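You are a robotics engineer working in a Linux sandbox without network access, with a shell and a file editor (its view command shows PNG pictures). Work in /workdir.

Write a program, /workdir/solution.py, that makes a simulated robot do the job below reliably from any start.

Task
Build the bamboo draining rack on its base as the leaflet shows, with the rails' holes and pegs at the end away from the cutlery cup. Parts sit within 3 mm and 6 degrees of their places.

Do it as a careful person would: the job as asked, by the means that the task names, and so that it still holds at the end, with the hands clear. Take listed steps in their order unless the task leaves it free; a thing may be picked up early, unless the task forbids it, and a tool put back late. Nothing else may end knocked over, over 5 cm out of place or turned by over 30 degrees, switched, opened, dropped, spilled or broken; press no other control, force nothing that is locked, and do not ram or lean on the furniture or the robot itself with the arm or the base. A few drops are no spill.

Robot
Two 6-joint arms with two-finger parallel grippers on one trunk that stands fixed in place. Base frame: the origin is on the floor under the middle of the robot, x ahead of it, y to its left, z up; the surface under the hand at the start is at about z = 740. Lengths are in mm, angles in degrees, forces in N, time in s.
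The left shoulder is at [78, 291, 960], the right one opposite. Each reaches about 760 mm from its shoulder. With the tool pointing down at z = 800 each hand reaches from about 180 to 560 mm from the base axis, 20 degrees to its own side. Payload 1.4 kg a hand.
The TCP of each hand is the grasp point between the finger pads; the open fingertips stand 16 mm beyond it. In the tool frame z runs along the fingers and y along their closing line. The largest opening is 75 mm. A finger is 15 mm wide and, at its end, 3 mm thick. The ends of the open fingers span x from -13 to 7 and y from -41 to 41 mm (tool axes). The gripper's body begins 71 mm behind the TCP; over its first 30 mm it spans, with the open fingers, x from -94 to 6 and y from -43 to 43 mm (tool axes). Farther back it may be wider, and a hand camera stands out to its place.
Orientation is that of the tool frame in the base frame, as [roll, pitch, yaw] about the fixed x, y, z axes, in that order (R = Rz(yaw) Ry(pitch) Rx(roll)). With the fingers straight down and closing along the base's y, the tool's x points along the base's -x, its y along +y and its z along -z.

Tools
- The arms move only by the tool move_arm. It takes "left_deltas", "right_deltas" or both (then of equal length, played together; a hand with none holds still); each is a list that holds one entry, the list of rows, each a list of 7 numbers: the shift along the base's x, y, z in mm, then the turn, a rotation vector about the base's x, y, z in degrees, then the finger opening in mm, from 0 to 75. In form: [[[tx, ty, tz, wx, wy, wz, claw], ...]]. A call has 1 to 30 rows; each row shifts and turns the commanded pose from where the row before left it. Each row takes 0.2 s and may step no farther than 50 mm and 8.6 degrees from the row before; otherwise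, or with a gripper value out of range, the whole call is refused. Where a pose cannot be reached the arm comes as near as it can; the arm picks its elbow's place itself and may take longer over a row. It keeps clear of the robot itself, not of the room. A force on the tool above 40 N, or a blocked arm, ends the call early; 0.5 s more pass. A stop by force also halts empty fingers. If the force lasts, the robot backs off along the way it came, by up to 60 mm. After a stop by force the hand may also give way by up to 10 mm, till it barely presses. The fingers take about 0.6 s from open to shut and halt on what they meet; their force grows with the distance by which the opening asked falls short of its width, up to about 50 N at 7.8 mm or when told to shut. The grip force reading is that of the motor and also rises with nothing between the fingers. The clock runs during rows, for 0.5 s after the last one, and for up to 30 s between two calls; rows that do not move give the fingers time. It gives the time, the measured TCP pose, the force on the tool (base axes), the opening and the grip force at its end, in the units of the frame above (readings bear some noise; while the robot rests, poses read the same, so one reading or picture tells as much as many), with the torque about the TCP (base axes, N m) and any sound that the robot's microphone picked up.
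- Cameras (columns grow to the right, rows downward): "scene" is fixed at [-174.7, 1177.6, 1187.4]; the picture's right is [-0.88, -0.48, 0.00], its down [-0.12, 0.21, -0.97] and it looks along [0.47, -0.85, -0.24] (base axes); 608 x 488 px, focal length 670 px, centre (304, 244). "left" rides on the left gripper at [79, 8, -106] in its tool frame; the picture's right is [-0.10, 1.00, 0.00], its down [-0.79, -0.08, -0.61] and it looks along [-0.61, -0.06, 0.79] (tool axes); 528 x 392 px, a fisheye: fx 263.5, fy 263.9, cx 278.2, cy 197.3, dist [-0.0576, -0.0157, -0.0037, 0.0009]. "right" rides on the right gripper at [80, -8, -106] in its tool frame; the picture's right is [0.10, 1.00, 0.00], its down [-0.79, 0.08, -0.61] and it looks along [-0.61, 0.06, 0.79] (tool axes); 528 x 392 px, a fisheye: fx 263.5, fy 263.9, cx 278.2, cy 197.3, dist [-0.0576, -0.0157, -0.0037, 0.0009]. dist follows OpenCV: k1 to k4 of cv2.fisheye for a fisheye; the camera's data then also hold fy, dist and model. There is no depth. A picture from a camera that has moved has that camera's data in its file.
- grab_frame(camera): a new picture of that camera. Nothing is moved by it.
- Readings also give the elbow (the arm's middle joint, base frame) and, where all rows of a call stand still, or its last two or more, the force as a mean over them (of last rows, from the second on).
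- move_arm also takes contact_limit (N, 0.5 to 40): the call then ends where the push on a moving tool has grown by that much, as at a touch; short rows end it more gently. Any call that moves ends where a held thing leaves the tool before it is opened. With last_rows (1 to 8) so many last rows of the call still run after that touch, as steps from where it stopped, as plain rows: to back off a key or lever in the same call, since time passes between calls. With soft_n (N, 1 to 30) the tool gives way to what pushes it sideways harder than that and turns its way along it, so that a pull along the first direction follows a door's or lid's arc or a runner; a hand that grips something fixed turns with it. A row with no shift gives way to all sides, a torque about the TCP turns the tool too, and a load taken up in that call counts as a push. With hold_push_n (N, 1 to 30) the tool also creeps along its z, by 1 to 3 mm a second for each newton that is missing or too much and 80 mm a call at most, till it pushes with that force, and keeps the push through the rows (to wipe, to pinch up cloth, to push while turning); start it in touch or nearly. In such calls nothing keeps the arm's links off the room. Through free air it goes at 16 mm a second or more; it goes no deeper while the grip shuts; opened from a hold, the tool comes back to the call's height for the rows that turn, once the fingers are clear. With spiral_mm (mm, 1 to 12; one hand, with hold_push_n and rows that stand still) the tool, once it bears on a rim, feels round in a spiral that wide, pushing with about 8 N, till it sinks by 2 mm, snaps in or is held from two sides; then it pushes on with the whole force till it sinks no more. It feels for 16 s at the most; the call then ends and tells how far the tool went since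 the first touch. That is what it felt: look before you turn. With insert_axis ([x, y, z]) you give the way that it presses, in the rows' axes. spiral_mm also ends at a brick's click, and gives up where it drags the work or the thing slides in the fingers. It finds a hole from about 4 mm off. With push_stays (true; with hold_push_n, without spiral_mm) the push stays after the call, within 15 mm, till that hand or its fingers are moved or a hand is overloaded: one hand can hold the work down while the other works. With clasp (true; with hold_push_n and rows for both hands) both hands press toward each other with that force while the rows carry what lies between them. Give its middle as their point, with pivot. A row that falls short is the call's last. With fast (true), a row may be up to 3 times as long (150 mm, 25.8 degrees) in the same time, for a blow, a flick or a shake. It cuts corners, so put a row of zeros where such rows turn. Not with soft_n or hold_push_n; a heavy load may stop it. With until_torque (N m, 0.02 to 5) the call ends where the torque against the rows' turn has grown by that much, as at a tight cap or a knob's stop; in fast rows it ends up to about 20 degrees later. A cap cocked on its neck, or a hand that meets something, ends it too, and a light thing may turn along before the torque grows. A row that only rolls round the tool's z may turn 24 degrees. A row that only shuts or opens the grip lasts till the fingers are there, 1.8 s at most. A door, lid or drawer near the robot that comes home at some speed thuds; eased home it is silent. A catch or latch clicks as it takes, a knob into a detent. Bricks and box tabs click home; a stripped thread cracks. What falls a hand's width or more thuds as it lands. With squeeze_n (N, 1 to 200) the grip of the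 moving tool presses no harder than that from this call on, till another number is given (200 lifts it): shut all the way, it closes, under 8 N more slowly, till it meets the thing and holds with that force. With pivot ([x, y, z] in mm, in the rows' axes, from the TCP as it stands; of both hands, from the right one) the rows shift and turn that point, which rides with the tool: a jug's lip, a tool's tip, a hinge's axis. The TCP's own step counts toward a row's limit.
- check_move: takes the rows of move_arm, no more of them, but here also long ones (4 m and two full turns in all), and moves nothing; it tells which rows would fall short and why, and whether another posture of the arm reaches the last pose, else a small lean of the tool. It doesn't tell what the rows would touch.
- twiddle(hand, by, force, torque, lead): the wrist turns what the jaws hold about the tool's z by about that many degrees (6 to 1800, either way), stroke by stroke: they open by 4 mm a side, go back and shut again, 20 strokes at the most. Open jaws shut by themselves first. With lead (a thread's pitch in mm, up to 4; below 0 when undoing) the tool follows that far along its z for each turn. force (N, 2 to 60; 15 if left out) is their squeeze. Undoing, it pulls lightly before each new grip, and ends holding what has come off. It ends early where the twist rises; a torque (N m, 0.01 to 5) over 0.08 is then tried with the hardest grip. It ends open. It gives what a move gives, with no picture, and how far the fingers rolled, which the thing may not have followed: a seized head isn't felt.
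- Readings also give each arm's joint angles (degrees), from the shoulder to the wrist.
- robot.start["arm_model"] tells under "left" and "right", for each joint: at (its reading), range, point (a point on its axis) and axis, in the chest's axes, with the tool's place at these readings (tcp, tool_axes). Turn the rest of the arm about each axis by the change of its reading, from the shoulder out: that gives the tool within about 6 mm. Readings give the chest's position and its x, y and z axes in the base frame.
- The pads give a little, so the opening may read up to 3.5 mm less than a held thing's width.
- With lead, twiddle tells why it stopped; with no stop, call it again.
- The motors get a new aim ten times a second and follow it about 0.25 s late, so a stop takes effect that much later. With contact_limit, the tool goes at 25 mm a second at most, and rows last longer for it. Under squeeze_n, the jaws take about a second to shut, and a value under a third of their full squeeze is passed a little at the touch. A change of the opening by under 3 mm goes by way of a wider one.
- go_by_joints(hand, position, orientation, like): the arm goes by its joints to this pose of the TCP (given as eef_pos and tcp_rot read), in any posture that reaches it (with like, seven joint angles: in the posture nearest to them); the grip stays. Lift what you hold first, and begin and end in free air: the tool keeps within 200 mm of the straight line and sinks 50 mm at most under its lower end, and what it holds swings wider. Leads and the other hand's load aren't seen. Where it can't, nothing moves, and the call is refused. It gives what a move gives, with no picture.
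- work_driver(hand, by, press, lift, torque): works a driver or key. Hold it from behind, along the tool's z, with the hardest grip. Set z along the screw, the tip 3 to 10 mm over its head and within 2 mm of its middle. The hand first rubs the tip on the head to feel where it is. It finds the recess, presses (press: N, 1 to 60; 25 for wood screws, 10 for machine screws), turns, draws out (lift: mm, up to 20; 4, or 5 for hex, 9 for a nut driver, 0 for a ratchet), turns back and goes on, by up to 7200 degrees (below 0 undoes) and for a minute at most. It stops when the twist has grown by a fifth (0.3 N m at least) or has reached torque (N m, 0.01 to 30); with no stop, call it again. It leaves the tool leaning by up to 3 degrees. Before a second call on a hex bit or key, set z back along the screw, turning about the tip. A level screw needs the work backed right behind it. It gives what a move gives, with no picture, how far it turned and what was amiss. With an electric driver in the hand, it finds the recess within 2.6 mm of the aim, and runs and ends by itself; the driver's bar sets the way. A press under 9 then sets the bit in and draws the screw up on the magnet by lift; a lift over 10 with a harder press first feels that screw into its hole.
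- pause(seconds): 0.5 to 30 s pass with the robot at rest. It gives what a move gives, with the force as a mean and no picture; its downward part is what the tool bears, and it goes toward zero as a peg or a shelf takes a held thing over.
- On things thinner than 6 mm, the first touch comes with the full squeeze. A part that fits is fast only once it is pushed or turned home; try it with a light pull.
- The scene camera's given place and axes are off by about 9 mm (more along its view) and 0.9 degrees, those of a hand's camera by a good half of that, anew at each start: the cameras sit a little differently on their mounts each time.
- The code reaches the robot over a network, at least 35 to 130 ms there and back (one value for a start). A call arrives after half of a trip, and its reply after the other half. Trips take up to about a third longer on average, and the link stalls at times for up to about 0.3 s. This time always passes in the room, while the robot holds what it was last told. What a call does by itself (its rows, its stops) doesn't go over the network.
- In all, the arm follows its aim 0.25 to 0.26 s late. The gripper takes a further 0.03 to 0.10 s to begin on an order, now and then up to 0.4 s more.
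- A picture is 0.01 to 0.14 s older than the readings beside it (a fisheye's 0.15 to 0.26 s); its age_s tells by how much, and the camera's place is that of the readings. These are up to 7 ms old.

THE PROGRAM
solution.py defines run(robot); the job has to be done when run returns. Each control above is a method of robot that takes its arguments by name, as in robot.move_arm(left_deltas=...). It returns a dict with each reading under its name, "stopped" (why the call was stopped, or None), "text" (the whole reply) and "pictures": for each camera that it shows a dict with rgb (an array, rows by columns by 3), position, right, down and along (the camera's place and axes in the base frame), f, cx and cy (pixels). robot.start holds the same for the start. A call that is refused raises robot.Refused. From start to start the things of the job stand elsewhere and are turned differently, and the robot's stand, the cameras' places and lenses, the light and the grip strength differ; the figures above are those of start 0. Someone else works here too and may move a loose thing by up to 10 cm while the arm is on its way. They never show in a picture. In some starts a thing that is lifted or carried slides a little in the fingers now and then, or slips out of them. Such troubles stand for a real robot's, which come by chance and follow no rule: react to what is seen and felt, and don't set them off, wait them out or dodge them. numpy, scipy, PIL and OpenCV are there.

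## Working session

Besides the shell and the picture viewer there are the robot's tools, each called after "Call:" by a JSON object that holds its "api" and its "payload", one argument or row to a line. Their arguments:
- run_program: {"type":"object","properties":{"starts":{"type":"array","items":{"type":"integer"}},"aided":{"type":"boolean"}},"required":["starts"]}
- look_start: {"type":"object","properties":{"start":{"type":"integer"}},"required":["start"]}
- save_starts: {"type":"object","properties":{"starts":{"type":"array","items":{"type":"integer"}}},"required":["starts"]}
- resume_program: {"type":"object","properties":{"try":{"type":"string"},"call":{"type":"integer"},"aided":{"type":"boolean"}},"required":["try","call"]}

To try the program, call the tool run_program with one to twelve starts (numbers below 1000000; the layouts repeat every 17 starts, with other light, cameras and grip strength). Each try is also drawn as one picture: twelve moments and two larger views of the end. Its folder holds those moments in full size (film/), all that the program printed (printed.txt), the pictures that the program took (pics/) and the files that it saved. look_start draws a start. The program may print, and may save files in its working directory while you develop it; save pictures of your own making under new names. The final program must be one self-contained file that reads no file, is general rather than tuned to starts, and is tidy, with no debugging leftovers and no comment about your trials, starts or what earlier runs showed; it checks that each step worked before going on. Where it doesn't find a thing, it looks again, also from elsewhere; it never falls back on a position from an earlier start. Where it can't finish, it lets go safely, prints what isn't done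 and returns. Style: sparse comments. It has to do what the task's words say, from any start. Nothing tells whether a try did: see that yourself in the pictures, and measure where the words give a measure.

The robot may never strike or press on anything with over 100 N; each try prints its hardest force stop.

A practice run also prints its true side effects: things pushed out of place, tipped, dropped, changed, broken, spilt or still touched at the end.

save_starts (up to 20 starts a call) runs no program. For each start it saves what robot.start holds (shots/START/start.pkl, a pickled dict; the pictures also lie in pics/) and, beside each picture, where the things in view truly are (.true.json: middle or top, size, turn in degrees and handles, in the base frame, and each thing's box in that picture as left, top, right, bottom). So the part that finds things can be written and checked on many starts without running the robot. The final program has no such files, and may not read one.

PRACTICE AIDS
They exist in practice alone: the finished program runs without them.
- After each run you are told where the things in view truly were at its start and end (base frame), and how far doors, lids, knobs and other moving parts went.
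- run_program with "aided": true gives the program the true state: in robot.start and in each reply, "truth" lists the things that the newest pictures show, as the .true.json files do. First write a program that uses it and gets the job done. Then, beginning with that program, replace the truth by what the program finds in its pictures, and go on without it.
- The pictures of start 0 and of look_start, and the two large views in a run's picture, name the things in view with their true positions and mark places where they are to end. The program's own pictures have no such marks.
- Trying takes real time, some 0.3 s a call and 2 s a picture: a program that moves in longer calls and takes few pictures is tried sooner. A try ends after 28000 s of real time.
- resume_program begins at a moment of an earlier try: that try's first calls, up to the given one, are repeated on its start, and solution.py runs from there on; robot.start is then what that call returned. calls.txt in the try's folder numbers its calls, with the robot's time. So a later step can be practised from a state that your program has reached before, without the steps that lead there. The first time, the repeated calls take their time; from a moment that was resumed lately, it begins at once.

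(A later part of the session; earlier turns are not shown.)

View /workdir/v/a.png

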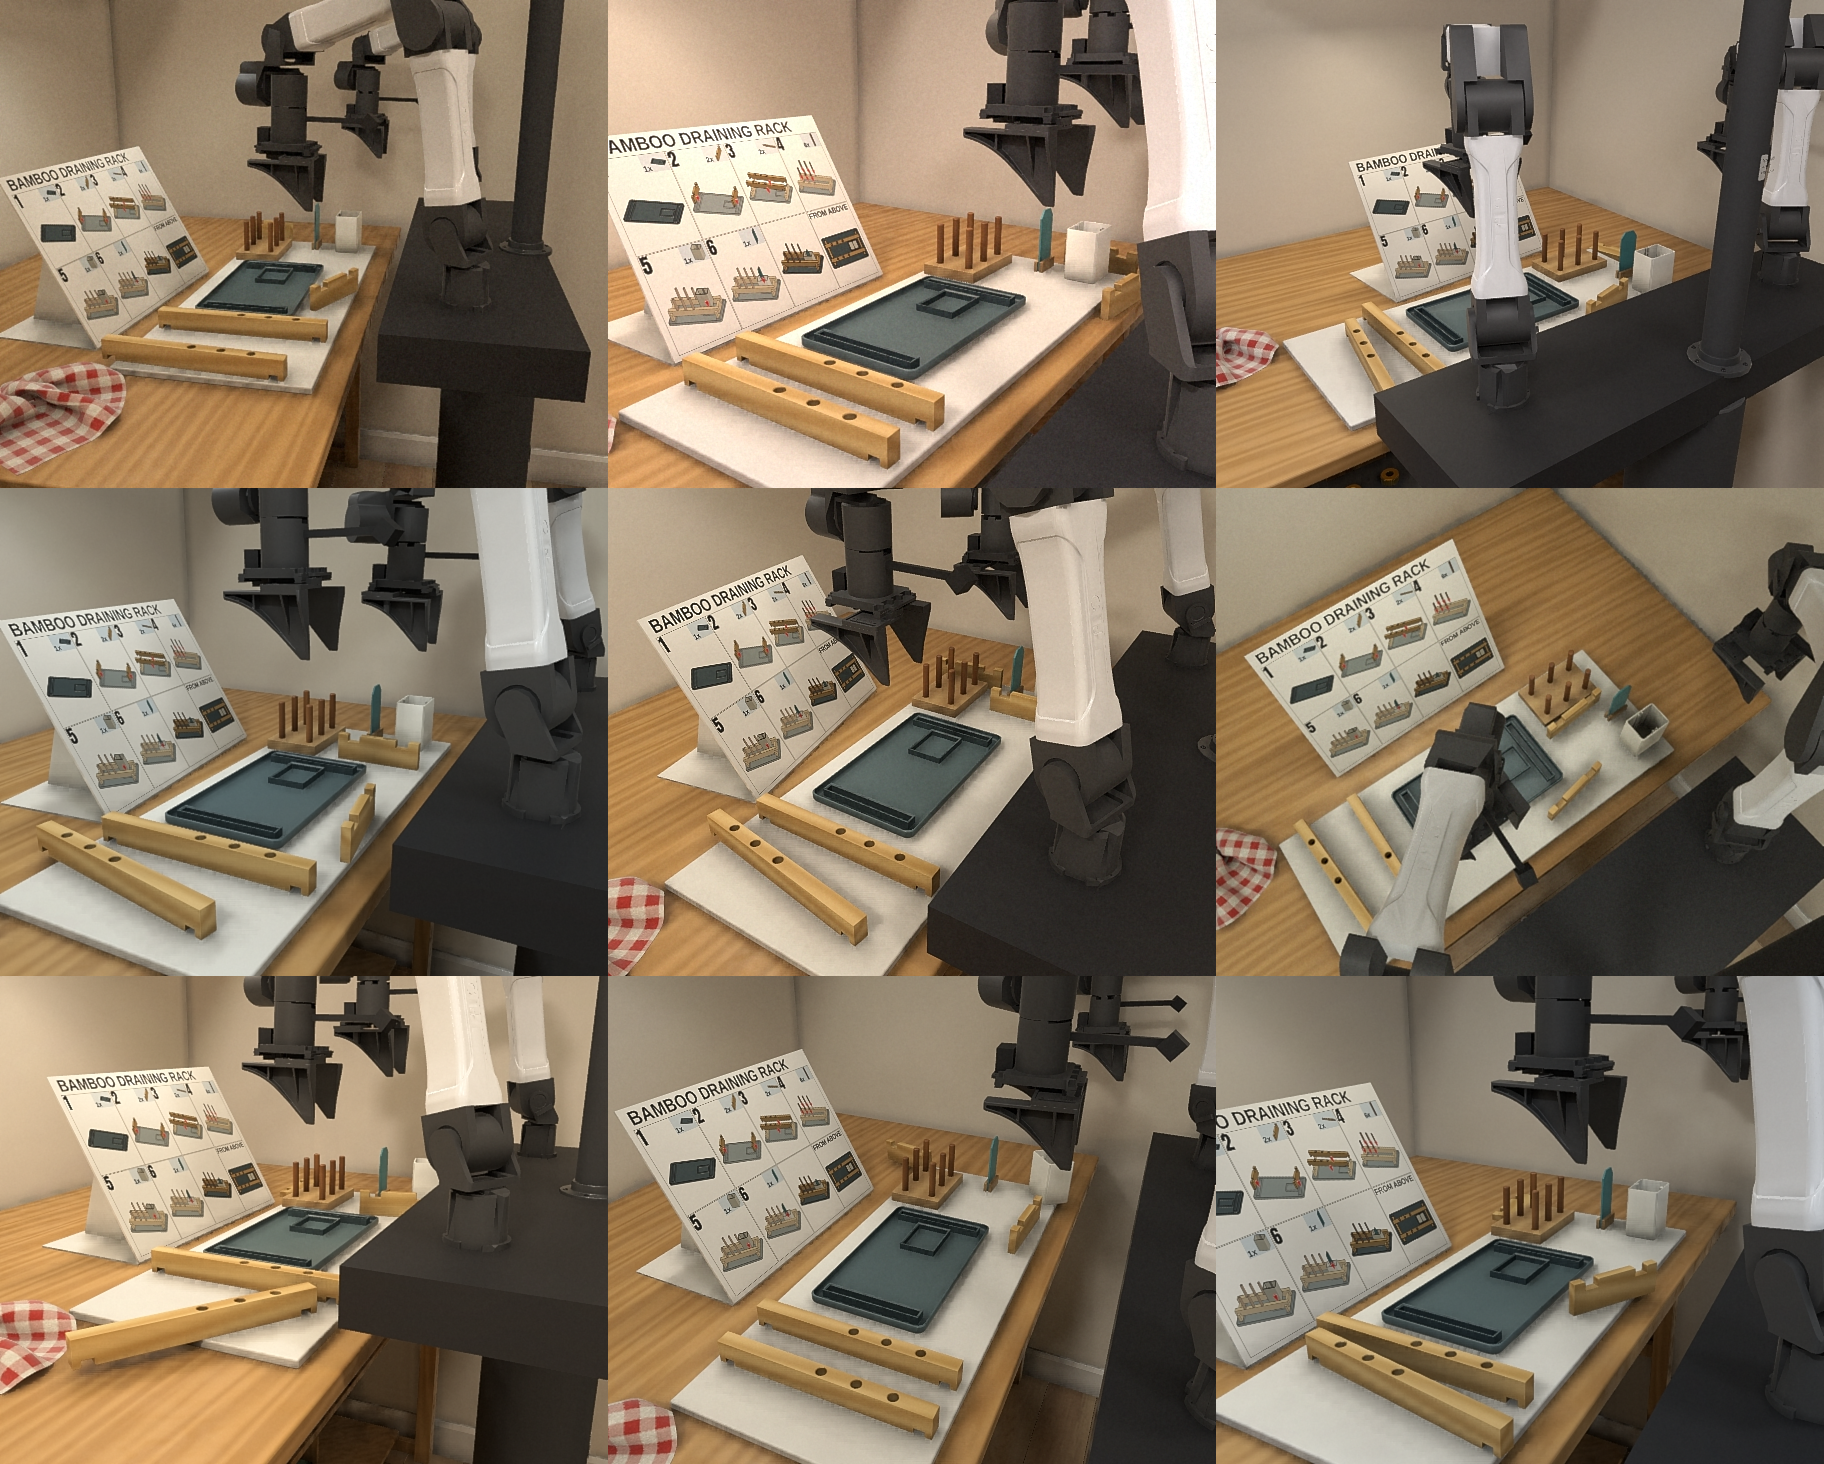

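View /workdir/v/c.png

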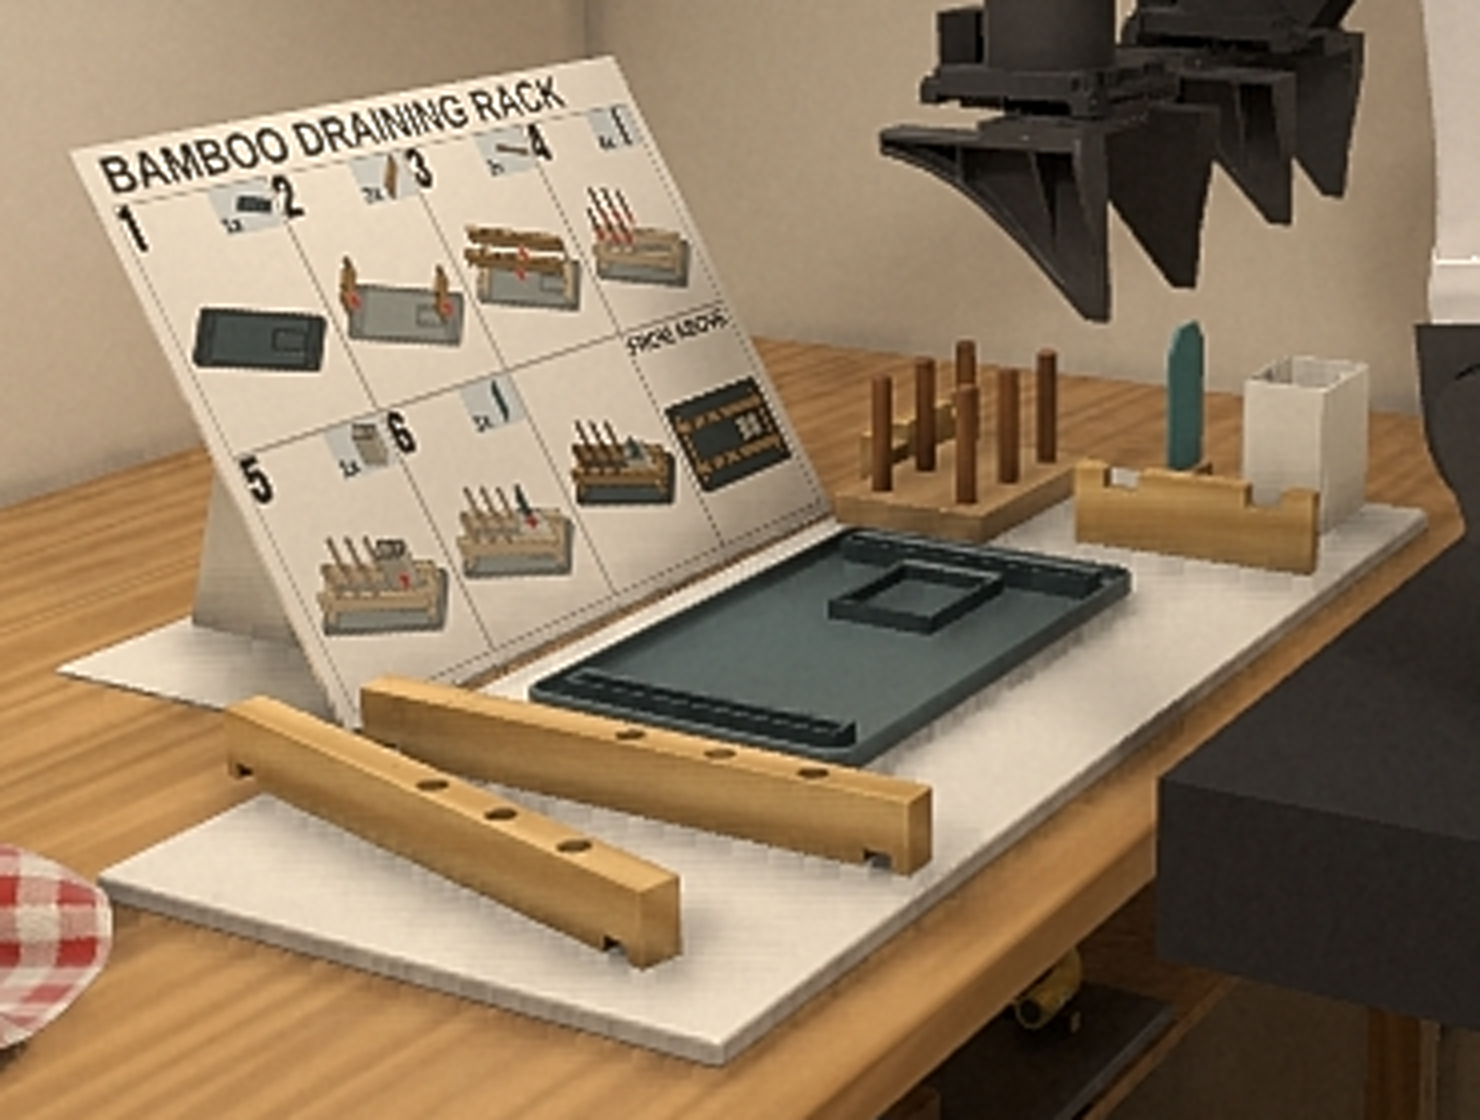

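View /workdir/v/b.png

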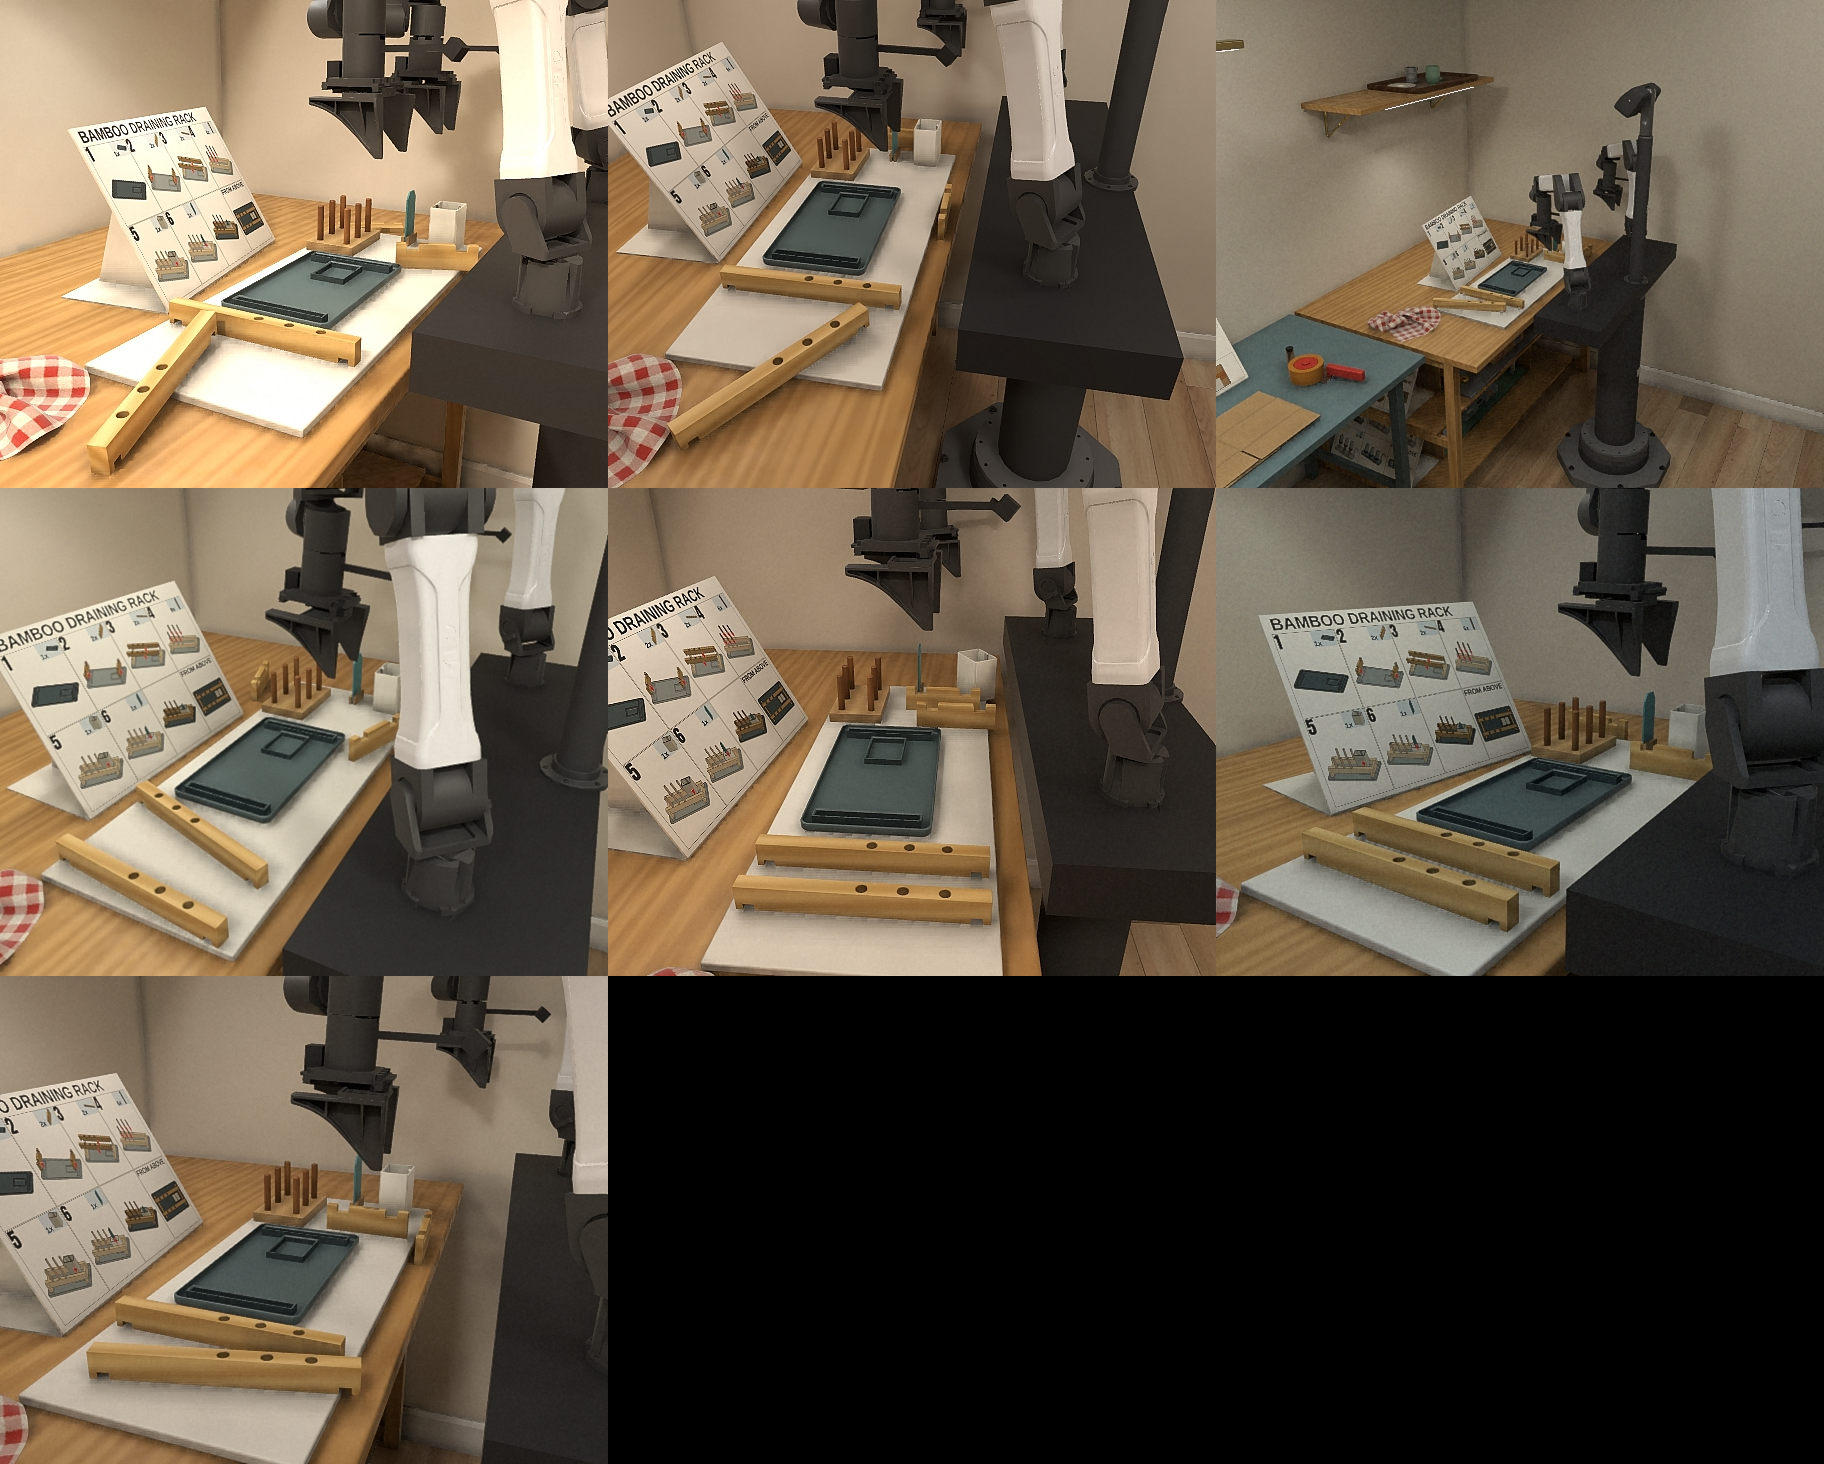

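```bash
cd /workdir; cat > util.py <<'E'
import cv2,numpy as np
def sheet(l,n):
    h=max(i.shape[0] for i in l); w=max(i.shape[1] for i in l)
    l=[cv2.copyMakeBorder(i,0,h-i.shape[0],0,w-i.shape[1],cv2.BORDER_CONSTANT) for i in l]
    l=l+[np.zeros_like(l[0])]*(-len(l)%n)
    return np.vstack([np.hstack(l[i:i+n]) for i in range(0,len(l),n)])
def up(i,k): return cv2.resize(i,None,fx=k,fy=k,interpolation=cv2.INTER_CUBIC)
E
python3 -c "
from util import *
ims=[cv2.imread(f'shots/{s}/pics/000_{c}.png') for s,c in [(0,'left'),(0,'right'),(1,'right'),(3,'right'),(7,'right'),(8,'right'),(9,'right'),(10,'right'),(10,'left')]]
cv2.imwrite('v/a.png',sheet(ims,3))
"
```

```text
(no output)
```

View /workdir/v/a.png

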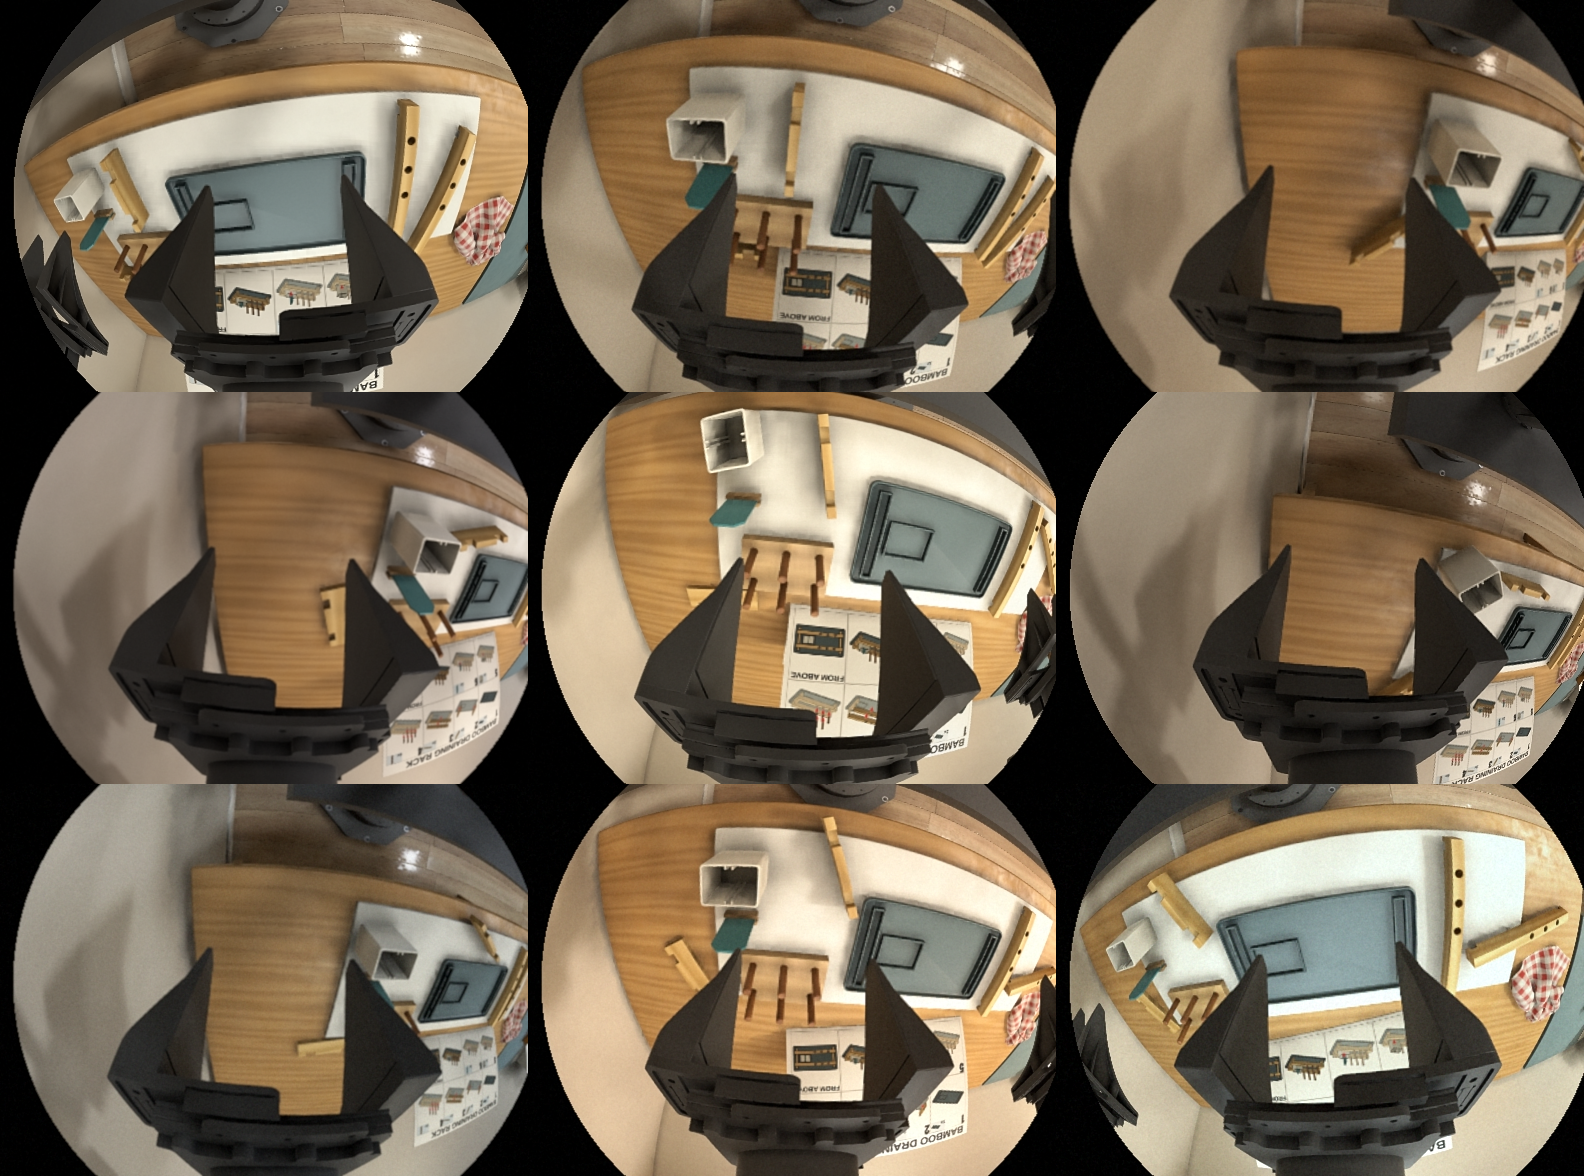

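```bash
cd /workdir; cat > solution.py <<'E'
import time, pickle, numpy as np
def run(robot):
    print([a for a in dir(robot) if not a.startswith('_')])
    log=[]
    def mv(h,rows,**k):
        t=time.time()
        r=robot.move_arm(**{h+'_deltas':[rows]},**k)
        print(h,np.sum(rows,0)[:6],len(rows),'t',r['time'],r[h+'_eef_pos'],r[h+'_tcp_rot'],r[h+'_ft_force'],r[h+'_joint angles'],r['stopped'],list(r.get('pictures',{})),round(time.time()-t,2))
        return r
    z=[0,0,0,0,0,0,75]
    r=mv('left',[z]); print(r['text']); print(type(r), type(r['pictures']), [k for k in r])
    print(r.get('truth'))
    mv('left',[z])
    mv('left',[[25,0,0,0,0,0,75]]*4)
    mv('left',[z])
    mv('left',[z]*5)
    for i in range(8): mv('left',[[1,0,0,0,0,0,75]])
    for i in range(12): mv('left',[[-1,0,0,0,0,0,75]])
    for i in range(10): mv('left',[[0,1,0,0,0,0,75]])
    for i in range(12): mv('left',[[0,-1,0,0,0,0,75]])
    for i in range(10): mv('left',[[0,0,1,0,0,0,75]])
    for i in range(12): mv('left',[[0,0,-1,0,0,0,75]])
    t=time.time(); r=robot.grab_frame(camera='left'); print(r['text'],[k for k in r],time.time()-t)
    print(robot.check_move(left_deltas=[[[300,0,-100,0,0,0,75]]]))
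E
```

```text
(no output)
```

Call:
{"api": "run_program", "payload": {
  "starts": [2],
  "aided": true
}}

```text
start 2: the program ran to its end; ended at 57 s after 71 calls; force stops 0; side effects: none; picture: runs/002_start2/film.png
truly, at the start (base frame, mm): bamboo end piece middle [371.0, -395.0, 762.0], turned -12.0 degrees; drilled bamboo rail middle [454.0, 225.0, 768.0], turned 0.0 degrees; brown peg middle [519.0, -190.0, 794.0], turned 90.0 degrees; brown peg middle [574.0, -190.0, 794.0], turned 90.0 degrees; brown peg middle [519.0, -240.0, 794.0], turned 90.0 degrees; bamboo end piece middle [277.0, -239.0, 762.0], turned -96.0 degrees; drilled bamboo rail middle [454.0, 300.0, 768.0], turned 0.0 degrees; brown peg middle [574.0, -240.0, 794.0], turned 90.0 degrees; brown peg middle [519.0, -290.0, 794.0], turned 90.0 degrees; brown peg middle [574.0, -290.0, 794.0], turned 90.0 degrees; cutlery cup middle [364.0, -310.0, 794.0], turned -90.0 degrees; cup divider middle [439.0, -310.0, 804.0], turned -90.0 degrees; white parts board middle [454.0, 15.0, 755.0], turned -90.0 degrees; rack base middle [474.0, 15.0, 760.0], turned -90.0 degrees
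truly, at the end (base frame, mm): bamboo end piece middle [371.0, -395.0, 762.0], turned -12.0 degrees; drilled bamboo rail middle [454.0, 225.0, 768.0], turned 0.0 degrees; brown peg middle [519.0, -190.0, 794.0], turned 90.0 degrees; brown peg middle [574.0, -190.0, 794.0], turned 90.0 degrees; brown peg middle [519.0, -240.0, 794.0], turned 90.0 degrees; bamboo end piece middle [277.0, -239.0, 762.0], turned -96.0 degrees; drilled bamboo rail middle [454.0, 300.0, 768.0], turned 0.0 degrees; brown peg middle [574.0, -240.0, 794.0], turned 90.0 degrees; brown peg middle [519.0, -290.0, 794.0], turned 90.0 degrees; brown peg middle [574.0, -290.0, 794.0], turned 90.0 degrees; cutlery cup middle [364.0, -310.0, 794.0], turned -90.0 degrees; cup divider middle [439.0, -310.0, 804.0], turned -90.0 degrees; rack base middle [474.0, 15.0, 760.0], turned -90.0 degrees; white parts board middle [454.0, 15.0, 755.0], turned -90.0 degrees; rack leaflet middle [757.0, 64.0, 873.0], turned -90.0 degrees
all short: row 1 (row 1: joint 4 at its end (1 is at the shoulder); short by 281.0 mm and 0.0 degrees; no clear posture reaches the last pose from here)', 'left hand would fall short': 'row 1 (row 1: joint 4 at its end (1 is at the shoulder); short by 281.0 mm and 0.0 degrees; no clear posture reaches the last pose from here)', 'truth': [{'name': 'bamboo end piece', 'centre': [371.0, -395.0, 762.0], 'size': [140.0, 12.0, 45.0], 'yaw': -12.0, 'tilt': 0, 'foot_top_z': [740.0, 785.0]}, {'name': 'drilled bamboo rail', 'centre': [454.0, 225.0, 768.0], 'size': [280.0, 20.0, 32.0], 'yaw': 0.0, 'tilt': 0, 'foot_top_z': [752.0, 784.0]}, {'name': 'brown peg', 'centre': [519.0, -190.0, 794.0], 'size': [12.0, 12.0, 85.0], 'yaw': 90.0, 'tilt': 0, 'foot_top_z': [752.0, 837.0]}, {'name': 'brown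 peg', 'centre': [574.0, -190.0, 794.0], 'size': [12.0, 12.0, 85.0], 'yaw': 90.0, 'tilt': 0, 'foot_top_z': [752.0, 837.0]}, {'name': 'brown peg', 'centre': [519.0, -240.0, 794.0], 'size': [12.0, 12.0, 85.0], 'yaw': 90.0, 'tilt': 0, 'foot_top_z': [752.0, 837.0]}, {'name': 'bamboo end piece', 'centre': [277.0, -239.0, 762.0], 'size': [140.0, 12.0, 45.0], 'yaw': -96.0, 'tilt': 0, 'foot_top_z': [740.0, 785.0]}, {'name': 'drilled bamboo rail', 'centre': [454.0, 300.0, 768.0], 'size': [280.0, 20.0, 32.0], 'yaw': 0.0, 'tilt': 0, 'foot_top_z': [752.0, 784.0]}, {'name': 'brown peg', 'centre': [574.0, -240.0, 794.0], 'size': [12.0, 12.0, 85.0], 'yaw': 90.0, 'tilt': 0, 'foot_top_z': [752.0, 837.0]}, {'name': 'brown peg', 'centre': [519.0, -290.0, 794.0], 'size': [12.0, 12.0, 85.0], 'yaw': 90.0, 'tilt': 0, 'foot_top_z': [752.0, 837.0]}, {'name': 'brown peg', 'centre': [574.0, -290.0, 794.0], 'size': [12.0, 12.0, 85.0], 'yaw': 90.0, 'tilt': 0, 'foot_top_z': [752.0, 837.0]}, {'name': 'cutlery cup', 'centre': [364.0, -310.0, 794.0], 'size': [70.0, 52.0, 85.0], 'yaw': -90.0, 'tilt': 0, 'foot_top_z': [752.0, 837.0]}, {'name': 'cup divider', 'centre': [439.0, -310.0, 804.0], 'size': [45.0, 3.0, 105.0], 'yaw': -90.0, 'tilt': 0, 'foot_top_z': [752.0, 857.0]}, {'name': 'rack base', 'centre': [474.0, 15.0, 760.0], 'size': [300.0, 175.0, 16.0], 'yaw': -90.0, 'tilt': 0, 'foot_top_z': [752.0, 768.0]}, {'name': 'white parts board', 'centre': [454.0, 15.0, 755.0], 'size': [740.0, 300.0, 30.0], 'yaw': -90.0, 'tilt': 0, 'foot_top_z': [740.0, 770.0]}, {'name': 'rack leaflet', 'centre': [757.0, 64.0, 873.0], 'size': [420.0, 193.0, 265.0], 'yaw': -90.0, 'tilt': 0, 'foot_top_z': [740.0, 1005.0]}], 'pictures': {}}
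```

```bash
cd /workdir; ls runs/002_start2 runs/002_start2/*/ | head -40; cut -c1-260 runs/002_start2/printed.txt; head -5 runs/002_start2/calls.txt | cut -c1-300
```

```text
runs/002_start2:
calls.txt
film
film.png
pics
printed.txt
solution.py

runs/002_start2/film/:
00_0s.png
01_5s.png
02_11s.png
03_17s.png
04_22s.png
05_28s.png
06_33s.png
07_39s.png
08_44s.png
09_49s.png
10_55s.png
11_57s.png

runs/002_start2/pics/:
000_left.json
000_left.png
000_right.json
000_right.png
000_scene.json
000_scene.png
080_left.json
080_left.png
['Refused', 'start']
left [0 0 0 0 0 0] 1 t 0.8 [273.5, 31.8, 967.8] [-179.8, 0.9, 179.8] [-1.2, 0.3, 1.0] [46.4, 21.4, 0.0, 81.7, 76.1, 90.5, 46.2] None [] 0.8
time: 0.8
left_eef_pos: [273.5, 31.8, 967.8]
left_tcp_rot: [-179.8, 0.9, 179.8]
left_ft_force: [-1.2, 0.3, 1.0]
left_mean force: [0.04, -0.33, 0.48]
left_torque: [-0.01, -0.02, 0.0]
left_gripper_width: 74.9
left_gripper_force: 0.0
left_joint angles: [46.4, 21.4, 0.0, 81.7, 76.1, 90.5, 46.2]
left_elbow: [140.1, 216.1, 1206.0]
right_eef_pos: [296.2, -262.1, 1022.3]
right_tcp_rot: [179.3, 0.6, 180.0]
right_ft_force: [0.8, 0.2, 0.4]
right_mean force: [0.0, -0.24, 0.09]
right_torque: [0.0, -0.01, 0.0]
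right_gripper_width: 74.9
right_gripper_force: 0.2
right_joint angles: [7.4, 2.3, 0.0, 92.6, 84.4, 89.4, 7.3]
right_elbow: [89.9, -295.9, 1224.1]
left joints allow a turn about the tool's z of: [170.0, -70.0]
chest position: [0.0, 0.1, 960.0]
chest axes: [[1.0, 0.0, 0.0], [0.0, 1.0, 0.0], [0.0, 0.0, 1.0]]
<class 'dict'> <class 'dict'> ['stopped', 'text', 'time', 'left_eef_pos', 'left_tcp_rot', 'left_ft_force', 'left_mean force', 'left_torque', 'left_gripper_width', 'left_gripper_force', 'left_joint angles', 'left_elbow', 'right_eef_pos', 'right_tcp_rot', 'right
[{'name': 'bamboo end piece', 'centre': [371.0, -395.0, 762.0], 'size': [140.0, 12.0, 45.0], 'yaw': -12.0, 'tilt': 0, 'foot_top_z': [740.0, 785.0]}, {'name': 'drilled bamboo rail', 'centre': [454.0, 225.0, 768.0], 'size': [280.0, 20.0, 32.0], 'yaw': 0.0, 'tilt
left [0 0 0 0 0 0] 1 t 1.6 [273.5, 31.8, 967.8] [-179.8, 0.9, 179.8] [0.2, -0.9, 0.1] [46.4, 21.4, 0.0, 81.7, 76.1, 90.5, 46.2] None [] 0.76
left [100   0   0   0   0   0] 4 t 3.0 [371.8, 30.5, 969.8] [-179.5, 1.7, 179.9] [-10.1, 7.2, -3.9] [37.4, 40.9, 0.0, 51.1, 86.4, 90.6, 37.3] None [] 0.92
left [0 0 0 0 0 0] 1 t 3.7 [372.1, 30.3, 969.9] [-179.4, 1.8, 179.9] [-6.9, 4.6, -3.0] [37.4, 40.8, 0.0, 51.1, 86.3, 90.6, 37.3] None [] 0.52
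left [0 0 0 0 0 0] 5 t 5.3 [372.2, 30.3, 969.9] [-179.4, 1.8, 179.9] [-5.8, 3.5, -3.6] [37.4, 40.9, 0.0, 51.0, 86.3, 90.6, 37.3] None [] 0.97
left [1 0 0 0 0 0] 1 t 6.1 [372.8, 30.3, 970.7] [-179.5, 1.7, 179.9] [-6.8, 3.5, -2.8] [37.3, 41.2, 0.0, 50.3, 86.8, 90.6, 37.2] None [] 1.17
left [1 0 0 0 0 0] 1 t 6.9 [374.2, 30.0, 969.8] [-179.6, 1.6, 179.9] [-6.5, 4.4, -3.6] [37.2, 41.7, 0.0, 49.7, 87.1, 90.6, 37.1] None [] 0.51
left [1 0 0 0 0 0] 1 t 7.7 [375.2, 30.9, 970.4] [-179.5, 1.7, 179.9] [-1.5, 0.8, -0.6] [37.1, 41.7, 0.0, 49.5, 87.1, 90.6, 36.9] None [] 0.63
left [1 0 0 0 0 0] 1 t 8.4 [375.7, 30.2, 969.8] [-179.6, 1.6, 179.9] [-6.0, 4.3, -3.1] [37.1, 42.2, 0.0, 48.9, 87.5, 90.6, 37.0] None [] 0.69
left [1 0 0 0 0 0] 1 t 9.2 [375.8, 30.6, 969.5] [-179.6, 1.5, 179.9] [-9.3, 5.7, -4.9] [37.0, 42.2, 0.0, 48.8, 87.5, 90.6, 36.9] None [] 0.61
left [1 0 0 0 0 0] 1 t 10.0 [377.5, 30.8, 969.1] [-179.6, 1.6, 179.9] [-6.7, 4.4, -2.8] [36.9, 42.6, 0.0, 48.3, 87.6, 90.6, 36.8] None [] 0.58
left [1 0 0 0 0 0] 1 t 10.8 [377.6, 30.7, 969.2] [-179.6, 1.6, 179.9] [-5.5, 5.0, -3.4] [36.9, 42.6, 0.0, 48.3, 87.6, 90.6, 36.8] None [] 0.54
left [1 0 0 0 0 0] 1 t 11.6 [379.3, 30.8, 968.8] [-179.6, 1.6, 179.9] [-6.1, 4.3, -3.1] [36.8, 43.0, 0.0, 47.6, 87.8, 90.6, 36.6] None [] 1.12
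left [-1  0  0  0  0  0] 1 t 12.6 [380.0, 30.9, 969.0] [-179.4, 1.7, 179.9] [7.0, -5.5, 3.5] [36.7, 43.0, 0.0, 47.6, 87.7, 90.6, 36.6] None [] 0.69
left [-1  0  0  0  0  0] 1 t 13.3 [379.2, 31.1, 968.4] [-179.6, 1.5, 179.9] [1.4, -1.1, 1.1] [36.7, 43.0, 0.0, 47.8, 87.8, 90.6, 36.6] None [] 0.63
left [-1  0  0  0  0  0] 1 t 14.2 [378.0, 31.9, 966.8] [-179.9, 1.2, 179.9] [5.1, -3.2, 3.1] [36.7, 43.0, 0.0, 48.2, 87.8, 90.6, 36.6] None [] 0.54
left [-1  0  0  0  0  0] 1 t 15.0 [377.2, 32.3, 965.6] [-180.0, 1.0, 179.8] [4.6, -4.0, 2.6] [36.8, 43.0, 0.0, 48.5, 87.8, 90.6, 36.6] None [] 0.52
left [-1  0  0  0  0  0] 1 t 15.8 [376.9, 32.1, 965.5] [-180.0, 0.9, 179.8] [4.8, -3.5, 1.7] [36.8, 43.0, 0.0, 48.5, 87.8, 90.6, 36.6] None [] 0.56
left [-1  0  0  0  0  0] 1 t 16.6 [376.0, 32.0, 965.1] [179.8, 0.8, 179.7] [5.1, -4.4, 2.8] [36.9, 43.0, 0.0, 48.7, 87.8, 90.6, 36.7] None [] 0.58
left [-1  0  0  0  0  0] 1 t 17.3 [374.9, 32.9, 962.8] [179.5, 0.5, 179.7] [0.8, -0.9, 1.3] [36.9, 43.0, 0.0, 49.2, 87.7, 90.6, 36.6] None [] 1.07
left [-1  0  0  0  0  0] 1 t 18.1 [374.3, 32.6, 963.0] [179.6, 0.4, 179.7] [5.8, -3.4, 2.7] [37.0, 42.9, 0.0, 49.4, 87.6, 90.6, 36.7] None [] 0.54
left [-1  0  0  0  0  0] 1 t 18.9 [373.4, 33.0, 962.7] [179.4, 0.3, 179.7] [6.9, -4.6, 2.1] [37.0, 42.8, 0.0, 49.7, 87.6, 90.6, 36.7] None [] 0.58
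left [-1  0  0  0  0  0] 1 t 19.7 [371.8, 34.2, 962.4] [179.4, 0.2, 179.7] [6.5, -3.6, 2.0] [37.0, 42.3, 0.0, 50.6, 87.3, 90.6, 36.7] None [] 0.7
left [-1  0  0  0  0  0] 1 t 20.6 [370.8, 34.8, 961.7] [179.3, 0.1, 179.7] [1.5, 0.4, -0.4] [37.1, 42.0, 0.0, 51.2, 87.1, 90.6, 36.8] None [] 0.79
left [-1  0  0  0  0  0] 1 t 21.4 [370.5, 33.9, 962.4] [179.4, 0.2, 179.7] [6.7, -3.4, 1.4] [37.2, 42.0, 0.0, 51.2, 87.1, 90.6, 36.9] None [] 0.57
left [0 1 0 0 0 0] 1 t 22.2 [370.0, 34.3, 962.8] [179.4, 0.1, 179.7] [5.8, -4.4, 1.2] [37.2, 41.8, 0.0, 51.4, 87.1, 90.6, 36.9] None [] 0.52
left [0 1 0 0 0 0] 1 t 22.9 [369.7, 34.7, 962.2] [179.3, 0.1, 179.7] [5.7, -5.0, 1.9] [37.1, 41.6, 0.0, 51.8, 86.9, 90.6, 36.9] None [] 1.06
left [0 1 0 0 0 0] 1 t 23.7 [369.8, 35.0, 961.9] [179.3, 0.1, 179.8] [5.7, -4.4, 2.3] [37.1, 41.6, 0.0, 52.0, 86.7, 90.6, 36.9] None [] 0.58
left [0 1 0 0 0 0] 1 t 24.5 [369.4, 36.0, 962.1] [179.3, 0.1, 179.8] [5.9, -4.2, 2.1] [37.0, 41.2, 0.0, 52.5, 86.5, 90.6, 36.8] None [] 0.58
left [0 1 0 0 0 0] 1 t 25.3 [369.0, 36.8, 962.9] [179.4, 0.2, 179.9] [5.9, -4.9, 2.4] [37.0, 40.9, 0.0, 52.9, 86.4, 90.6, 36.8] None [] 0.49
left [0 1 0 0 0 0] 1 t 26.1 [368.9, 37.4, 963.1] [179.4, 0.2, 179.9] [5.5, -4.0, 2.0] [36.9, 40.7, 0.0, 53.2, 86.3, 90.6, 36.8] None [] 0.58
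left [0 1 0 0 0 0] 1 t 26.9 [368.6, 37.9, 963.0] [179.4, 0.2, 180.0] [5.4, -5.5, 2.7] [36.8, 40.6, 0.0, 53.4, 86.3, 90.6, 36.8] None [] 0.53
left [0 1 0 0 0 0] 1 t 27.6 [368.2, 38.9, 962.1] [179.4, 0.2, 179.9] [10.6, -8.6, 4.7] [36.8, 40.3, 0.0, 54.2, 85.8, 90.6, 36.7] None [] 0.51
left [0 1 0 0 0 0] 1 t 28.4 [367.8, 39.2, 961.6] [179.3, 0.1, 179.9] [4.7, -4.9, 2.0] [36.8, 40.1, 0.0, 54.5, 85.7, 90.6, 36.7] None [] 1.1
left [0 1 0 0 0 0] 1 t 29.2 [367.9, 40.8, 962.2] [179.4, 0.2, 179.9] [7.8, -6.0, 4.8] [36.6, 39.8, 0.0, 54.8, 85.6, 90.6, 36.5] None [] 0.55
left [ 0 -1  0  0  0  0] 1 t 30.0 [367.7, 41.0, 962.1] [179.3, 0.1, 179.9] [2.6, -2.2, -0.1] [36.6, 39.9, 0.0, 54.8, 85.6, 90.6, 36.5] None [] 0.55
left [ 0 -1  0  0  0  0] 1 t 30.8 [367.5, 40.5, 962.0] [179.4, 0.1, 179.9] [2.4, -1.7, 1.1] [36.7, 39.9, 0.0, 54.8, 85.6, 90.6, 36.5] None [] 1.88
left [ 0 -1  0  0  0  0] 1 t 31.6 [367.5, 40.5, 962.1] [179.4, 0.1, 179.9] [2.5, -2.7, 0.3] [36.7, 39.8, 0.0, 54.8, 85.6, 90.6, 36.5] None [] 0.5
left [ 0 -1  0  0  0  0] 1 t 32.3 [367.0, 38.9, 962.5] [179.4, 0.3, 179.7] [2.8, -0.7, 0.5] [36.9, 39.8, 0.0, 54.7, 85.6, 90.6, 36.6] None [] 0.56
left [ 0 -1  0  0  0  0] 1 t 33.1 [367.4, 39.2, 962.6] [179.4, 0.3, 179.8] [-1.8, 2.3, -2.5] [36.8, 39.9, 0.0, 54.6, 85.6, 90.6, 36.6] None [] 0.53
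left [ 0 -1  0  0  0  0] 1 t 33.9 [369.2, 37.9, 965.3] [179.8, 0.8, 179.7] [-3.8, 3.2, -2.1] [36.8, 39.9, 0.0, 53.9, 85.6, 90.6, 36.6] None [] 1.16
left [ 0 -1  0  0  0  0] 1 t 34.7 [369.0, 37.4, 965.3] [179.9, 0.8, 179.7] [-3.7, 3.5, -3.0] [36.9, 39.9, 0.0, 53.9, 85.6, 90.6, 36.6] None [] 0.48
left [ 0 -1  0  0  0  0] 1 t 35.5 [370.1, 36.1, 967.2] [-179.9, 1.2, 179.8] [-4.4, 3.2, -2.5] [36.9, 39.9, 0.0, 53.5, 85.7, 90.6, 36.7] None [] 0.51
left [ 0 -1  0  0  0  0] 1 t 36.2 [370.7, 35.6, 969.5] [-179.6, 1.5, 179.7] [-4.9, 4.1, -2.2] [36.9, 39.9, 0.0, 52.8, 85.9, 90.6, 36.7] None [] 0.5
left [ 0 -1  0  0  0  0] 1 t 37.0 [370.7, 34.8, 970.4] [-179.6, 1.5, 179.8] [-5.8, 5.8, -3.3] [37.0, 39.9, 0.0, 52.5, 86.1, 90.6, 36.8] None [] 0.51
left [ 0 -1  0  0  0  0] 1 t 37.8 [370.3, 33.6, 970.0] [-179.6, 1.5, 179.8] [-2.7, 3.3, -0.9] [37.2, 40.1, 0.0, 52.4, 86.1, 90.6, 36.9] None [] 0.5
left [ 0 -1  0  0  0  0] 1 t 38.6 [370.6, 32.2, 970.2] [-179.5, 1.6, 179.8] [-5.9, 5.9, -3.4] [37.3, 40.4, 0.0, 51.8, 86.2, 90.6, 37.0] None [] 0.53
left [0 0 1 0 0 0] 1 t 39.4 [370.5, 32.4, 970.7] [-179.5, 1.6, 179.8] [-5.3, 5.0, -3.5] [37.3, 40.4, 0.0, 51.7, 86.4, 90.6, 37.0] None [] 1.06
left [0 0 1 0 0 0] 1 t 40.2 [371.1, 31.5, 971.6] [-179.4, 1.7, 179.8] [2.6, 0.3, 0.4] [37.3, 40.5, 0.0, 51.3, 86.5, 90.6, 37.1] None [] 0.59
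left [0 0 1 0 0 0] 1 t 41.0 [370.8, 31.7, 973.0] [-179.5, 1.6, 179.8] [-10.9, 9.6, -5.2] [37.3, 40.7, 0.0, 50.7, 87.1, 90.6, 37.1] None [] 0.52
left [0 0 1 0 0 0] 1 t 41.9 [370.8, 32.0, 973.5] [-179.5, 1.6, 179.8] [-4.6, 4.1, -3.6] [37.3, 40.7, 0.0, 50.6, 87.2, 90.6, 37.1] None [] 0.54
left [0 0 1 0 0 0] 1 t 42.7 [370.1, 32.0, 973.5] [-179.6, 1.5, 179.8] [-7.9, 6.8, -3.4] [37.4, 40.7, 0.0, 50.6, 87.3, 90.6, 37.1] None [] 0.74
left [0 0 1 0 0 0] 1 t 43.5 [370.6, 31.7, 974.8] [-179.6, 1.6, 179.8] [-8.3, 6.8, -4.4] [37.4, 40.8, 0.0, 50.1, 87.6, 90.6, 37.1] None [] 0.52
left [0 0 1 0 0 0] 1 t 44.2 [370.8, 31.5, 974.9] [-179.5, 1.6, 179.8] [-4.2, 4.2, -2.5] [37.4, 40.8, 0.0, 50.1, 87.6, 90.6, 37.1] None [] 0.48
left [0 0 1 0 0 0] 1 t 45.1 [370.2, 31.9, 975.0] [-179.6, 1.5, 179.8] [-8.1, 7.7, -5.9] [37.4, 40.8, 0.0, 50.1, 87.8, 90.6, 37.1] None [] 1.09
left [0 0 1 0 0 0] 1 t 46.0 [370.9, 31.9, 975.8] [-179.3, 1.6, 179.8] [6.5, -5.1, 4.0] [37.2, 40.7, 0.0, 50.0, 87.6, 90.4, 37.1] None [] 0.54
left [0 0 1 0 0 0] 1 t 46.9 [369.5, 31.8, 974.4] [-179.7, 1.4, 179.7] [-0.5, 2.5, -0.6] [37.4, 40.8, 0.0, 50.2, 87.7, 90.6, 37.1] None [] 0.55
left [ 0  0 -1  0  0  0] 1 t 47.6 [369.2, 32.2, 973.4] [-179.8, 1.2, 179.7] [4.6, -2.2, 2.1] [37.4, 40.7, 0.0, 50.6, 87.6, 90.5, 37.1] None [] 0.53
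left [ 0  0 -1  0  0  0] 1 t 48.4 [367.7, 33.0, 970.9] [180.0, 0.8, 179.7] [4.4, -3.4, 2.0] [37.4, 40.7, 0.0, 51.2, 87.5, 90.5, 37.1] None [] 0.5
left [ 0  0 -1  0  0  0] 1 t 49.3 [368.2, 32.7, 970.6] [180.0, 0.9, 179.7] [3.9, -1.8, 1.7] [37.4, 40.7, 0.0, 51.2, 87.3, 90.5, 37.1] None [] 0.52
left [ 0  0 -1  0  0  0] 1 t 50.1 [368.1, 33.2, 968.0] [179.9, 0.7, 179.7] [4.9, -3.4, 2.3] [37.4, 40.7, 0.0, 51.9, 86.9, 90.5, 37.1] None [] 1.32
left [ 0  0 -1  0  0  0] 1 t 50.9 [368.0, 33.2, 968.0] [179.9, 0.7, 179.7] [3.6, -2.4, 2.7] [37.4, 40.7, 0.0, 51.9, 86.9, 90.5, 37.1] None [] 0.49
left [ 0  0 -1  0  0  0] 1 t 51.6 [367.9, 33.0, 965.1] [179.8, 0.6, 179.7] [5.1, -3.6, 2.2] [37.4, 40.7, 0.0, 52.7, 86.3, 90.5, 37.1] None [] 0.49
left [ 0  0 -1  0  0  0] 1 t 52.4 [368.3, 32.6, 964.8] [179.9, 0.7, 179.7] [4.9, -3.7, 1.5] [37.4, 40.7, 0.0, 52.7, 86.1, 90.5, 37.1] None [] 0.55
left [ 0  0 -1  0  0  0] 1 t 53.2 [368.0, 32.9, 962.5] [179.8, 0.6, 179.7] [5.9, -4.0, 2.0] [37.4, 40.7, 0.0, 53.2, 85.7, 90.5, 37.1] None [] 0.52
left [ 0  0 -1  0  0  0] 1 t 54.0 [367.6, 33.5, 961.4] [179.7, 0.5, 179.8] [1.6, -1.3, 0.3] [37.4, 40.6, 0.0, 53.7, 85.5, 90.5, 37.1] None [] 0.51
left [ 0  0 -1  0  0  0] 1 t 54.8 [367.4, 33.0, 961.5] [179.7, 0.5, 179.7] [4.9, -2.9, 2.8] [37.4, 40.6, 0.0, 53.7, 85.5, 90.5, 37.1] None [] 0.49
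left [ 0  0 -1  0  0  0] 1 t 55.6 [367.7, 33.0, 960.2] [179.7, 0.5, 179.7] [5.1, -3.5, 2.2] [37.4, 40.5, 0.0, 54.0, 85.2, 90.5, 37.1] None [] 1.18
left [ 0  0 -1  0  0  0] 1 t 56.4 [368.0, 32.5, 959.4] [179.8, 0.6, 179.7] [5.0, -3.2, 2.0] [37.4, 40.6, 0.0, 54.2, 84.9, 90.5, 37.1] None [] 0.52
taken ['stopped', 'text', 'taken', 'truth', 'pictures'] 1.2520191669464111
{'stopped': None, 'text': 'left hand would fall short: row 1 (row 1: joint 4 at its end (1 is at the shoulder); short by 281.0 mm and 0.0 degrees; no clear posture reaches the last pose from here)', 'left hand would fall short': 'row 1 (row 1: joint 4 at its e
1 0.8 s move_arm
2 1.6 s move_arm
3 3.0 s move_arm
4 3.7 s move_arm
5 5.3 s move_arm
```

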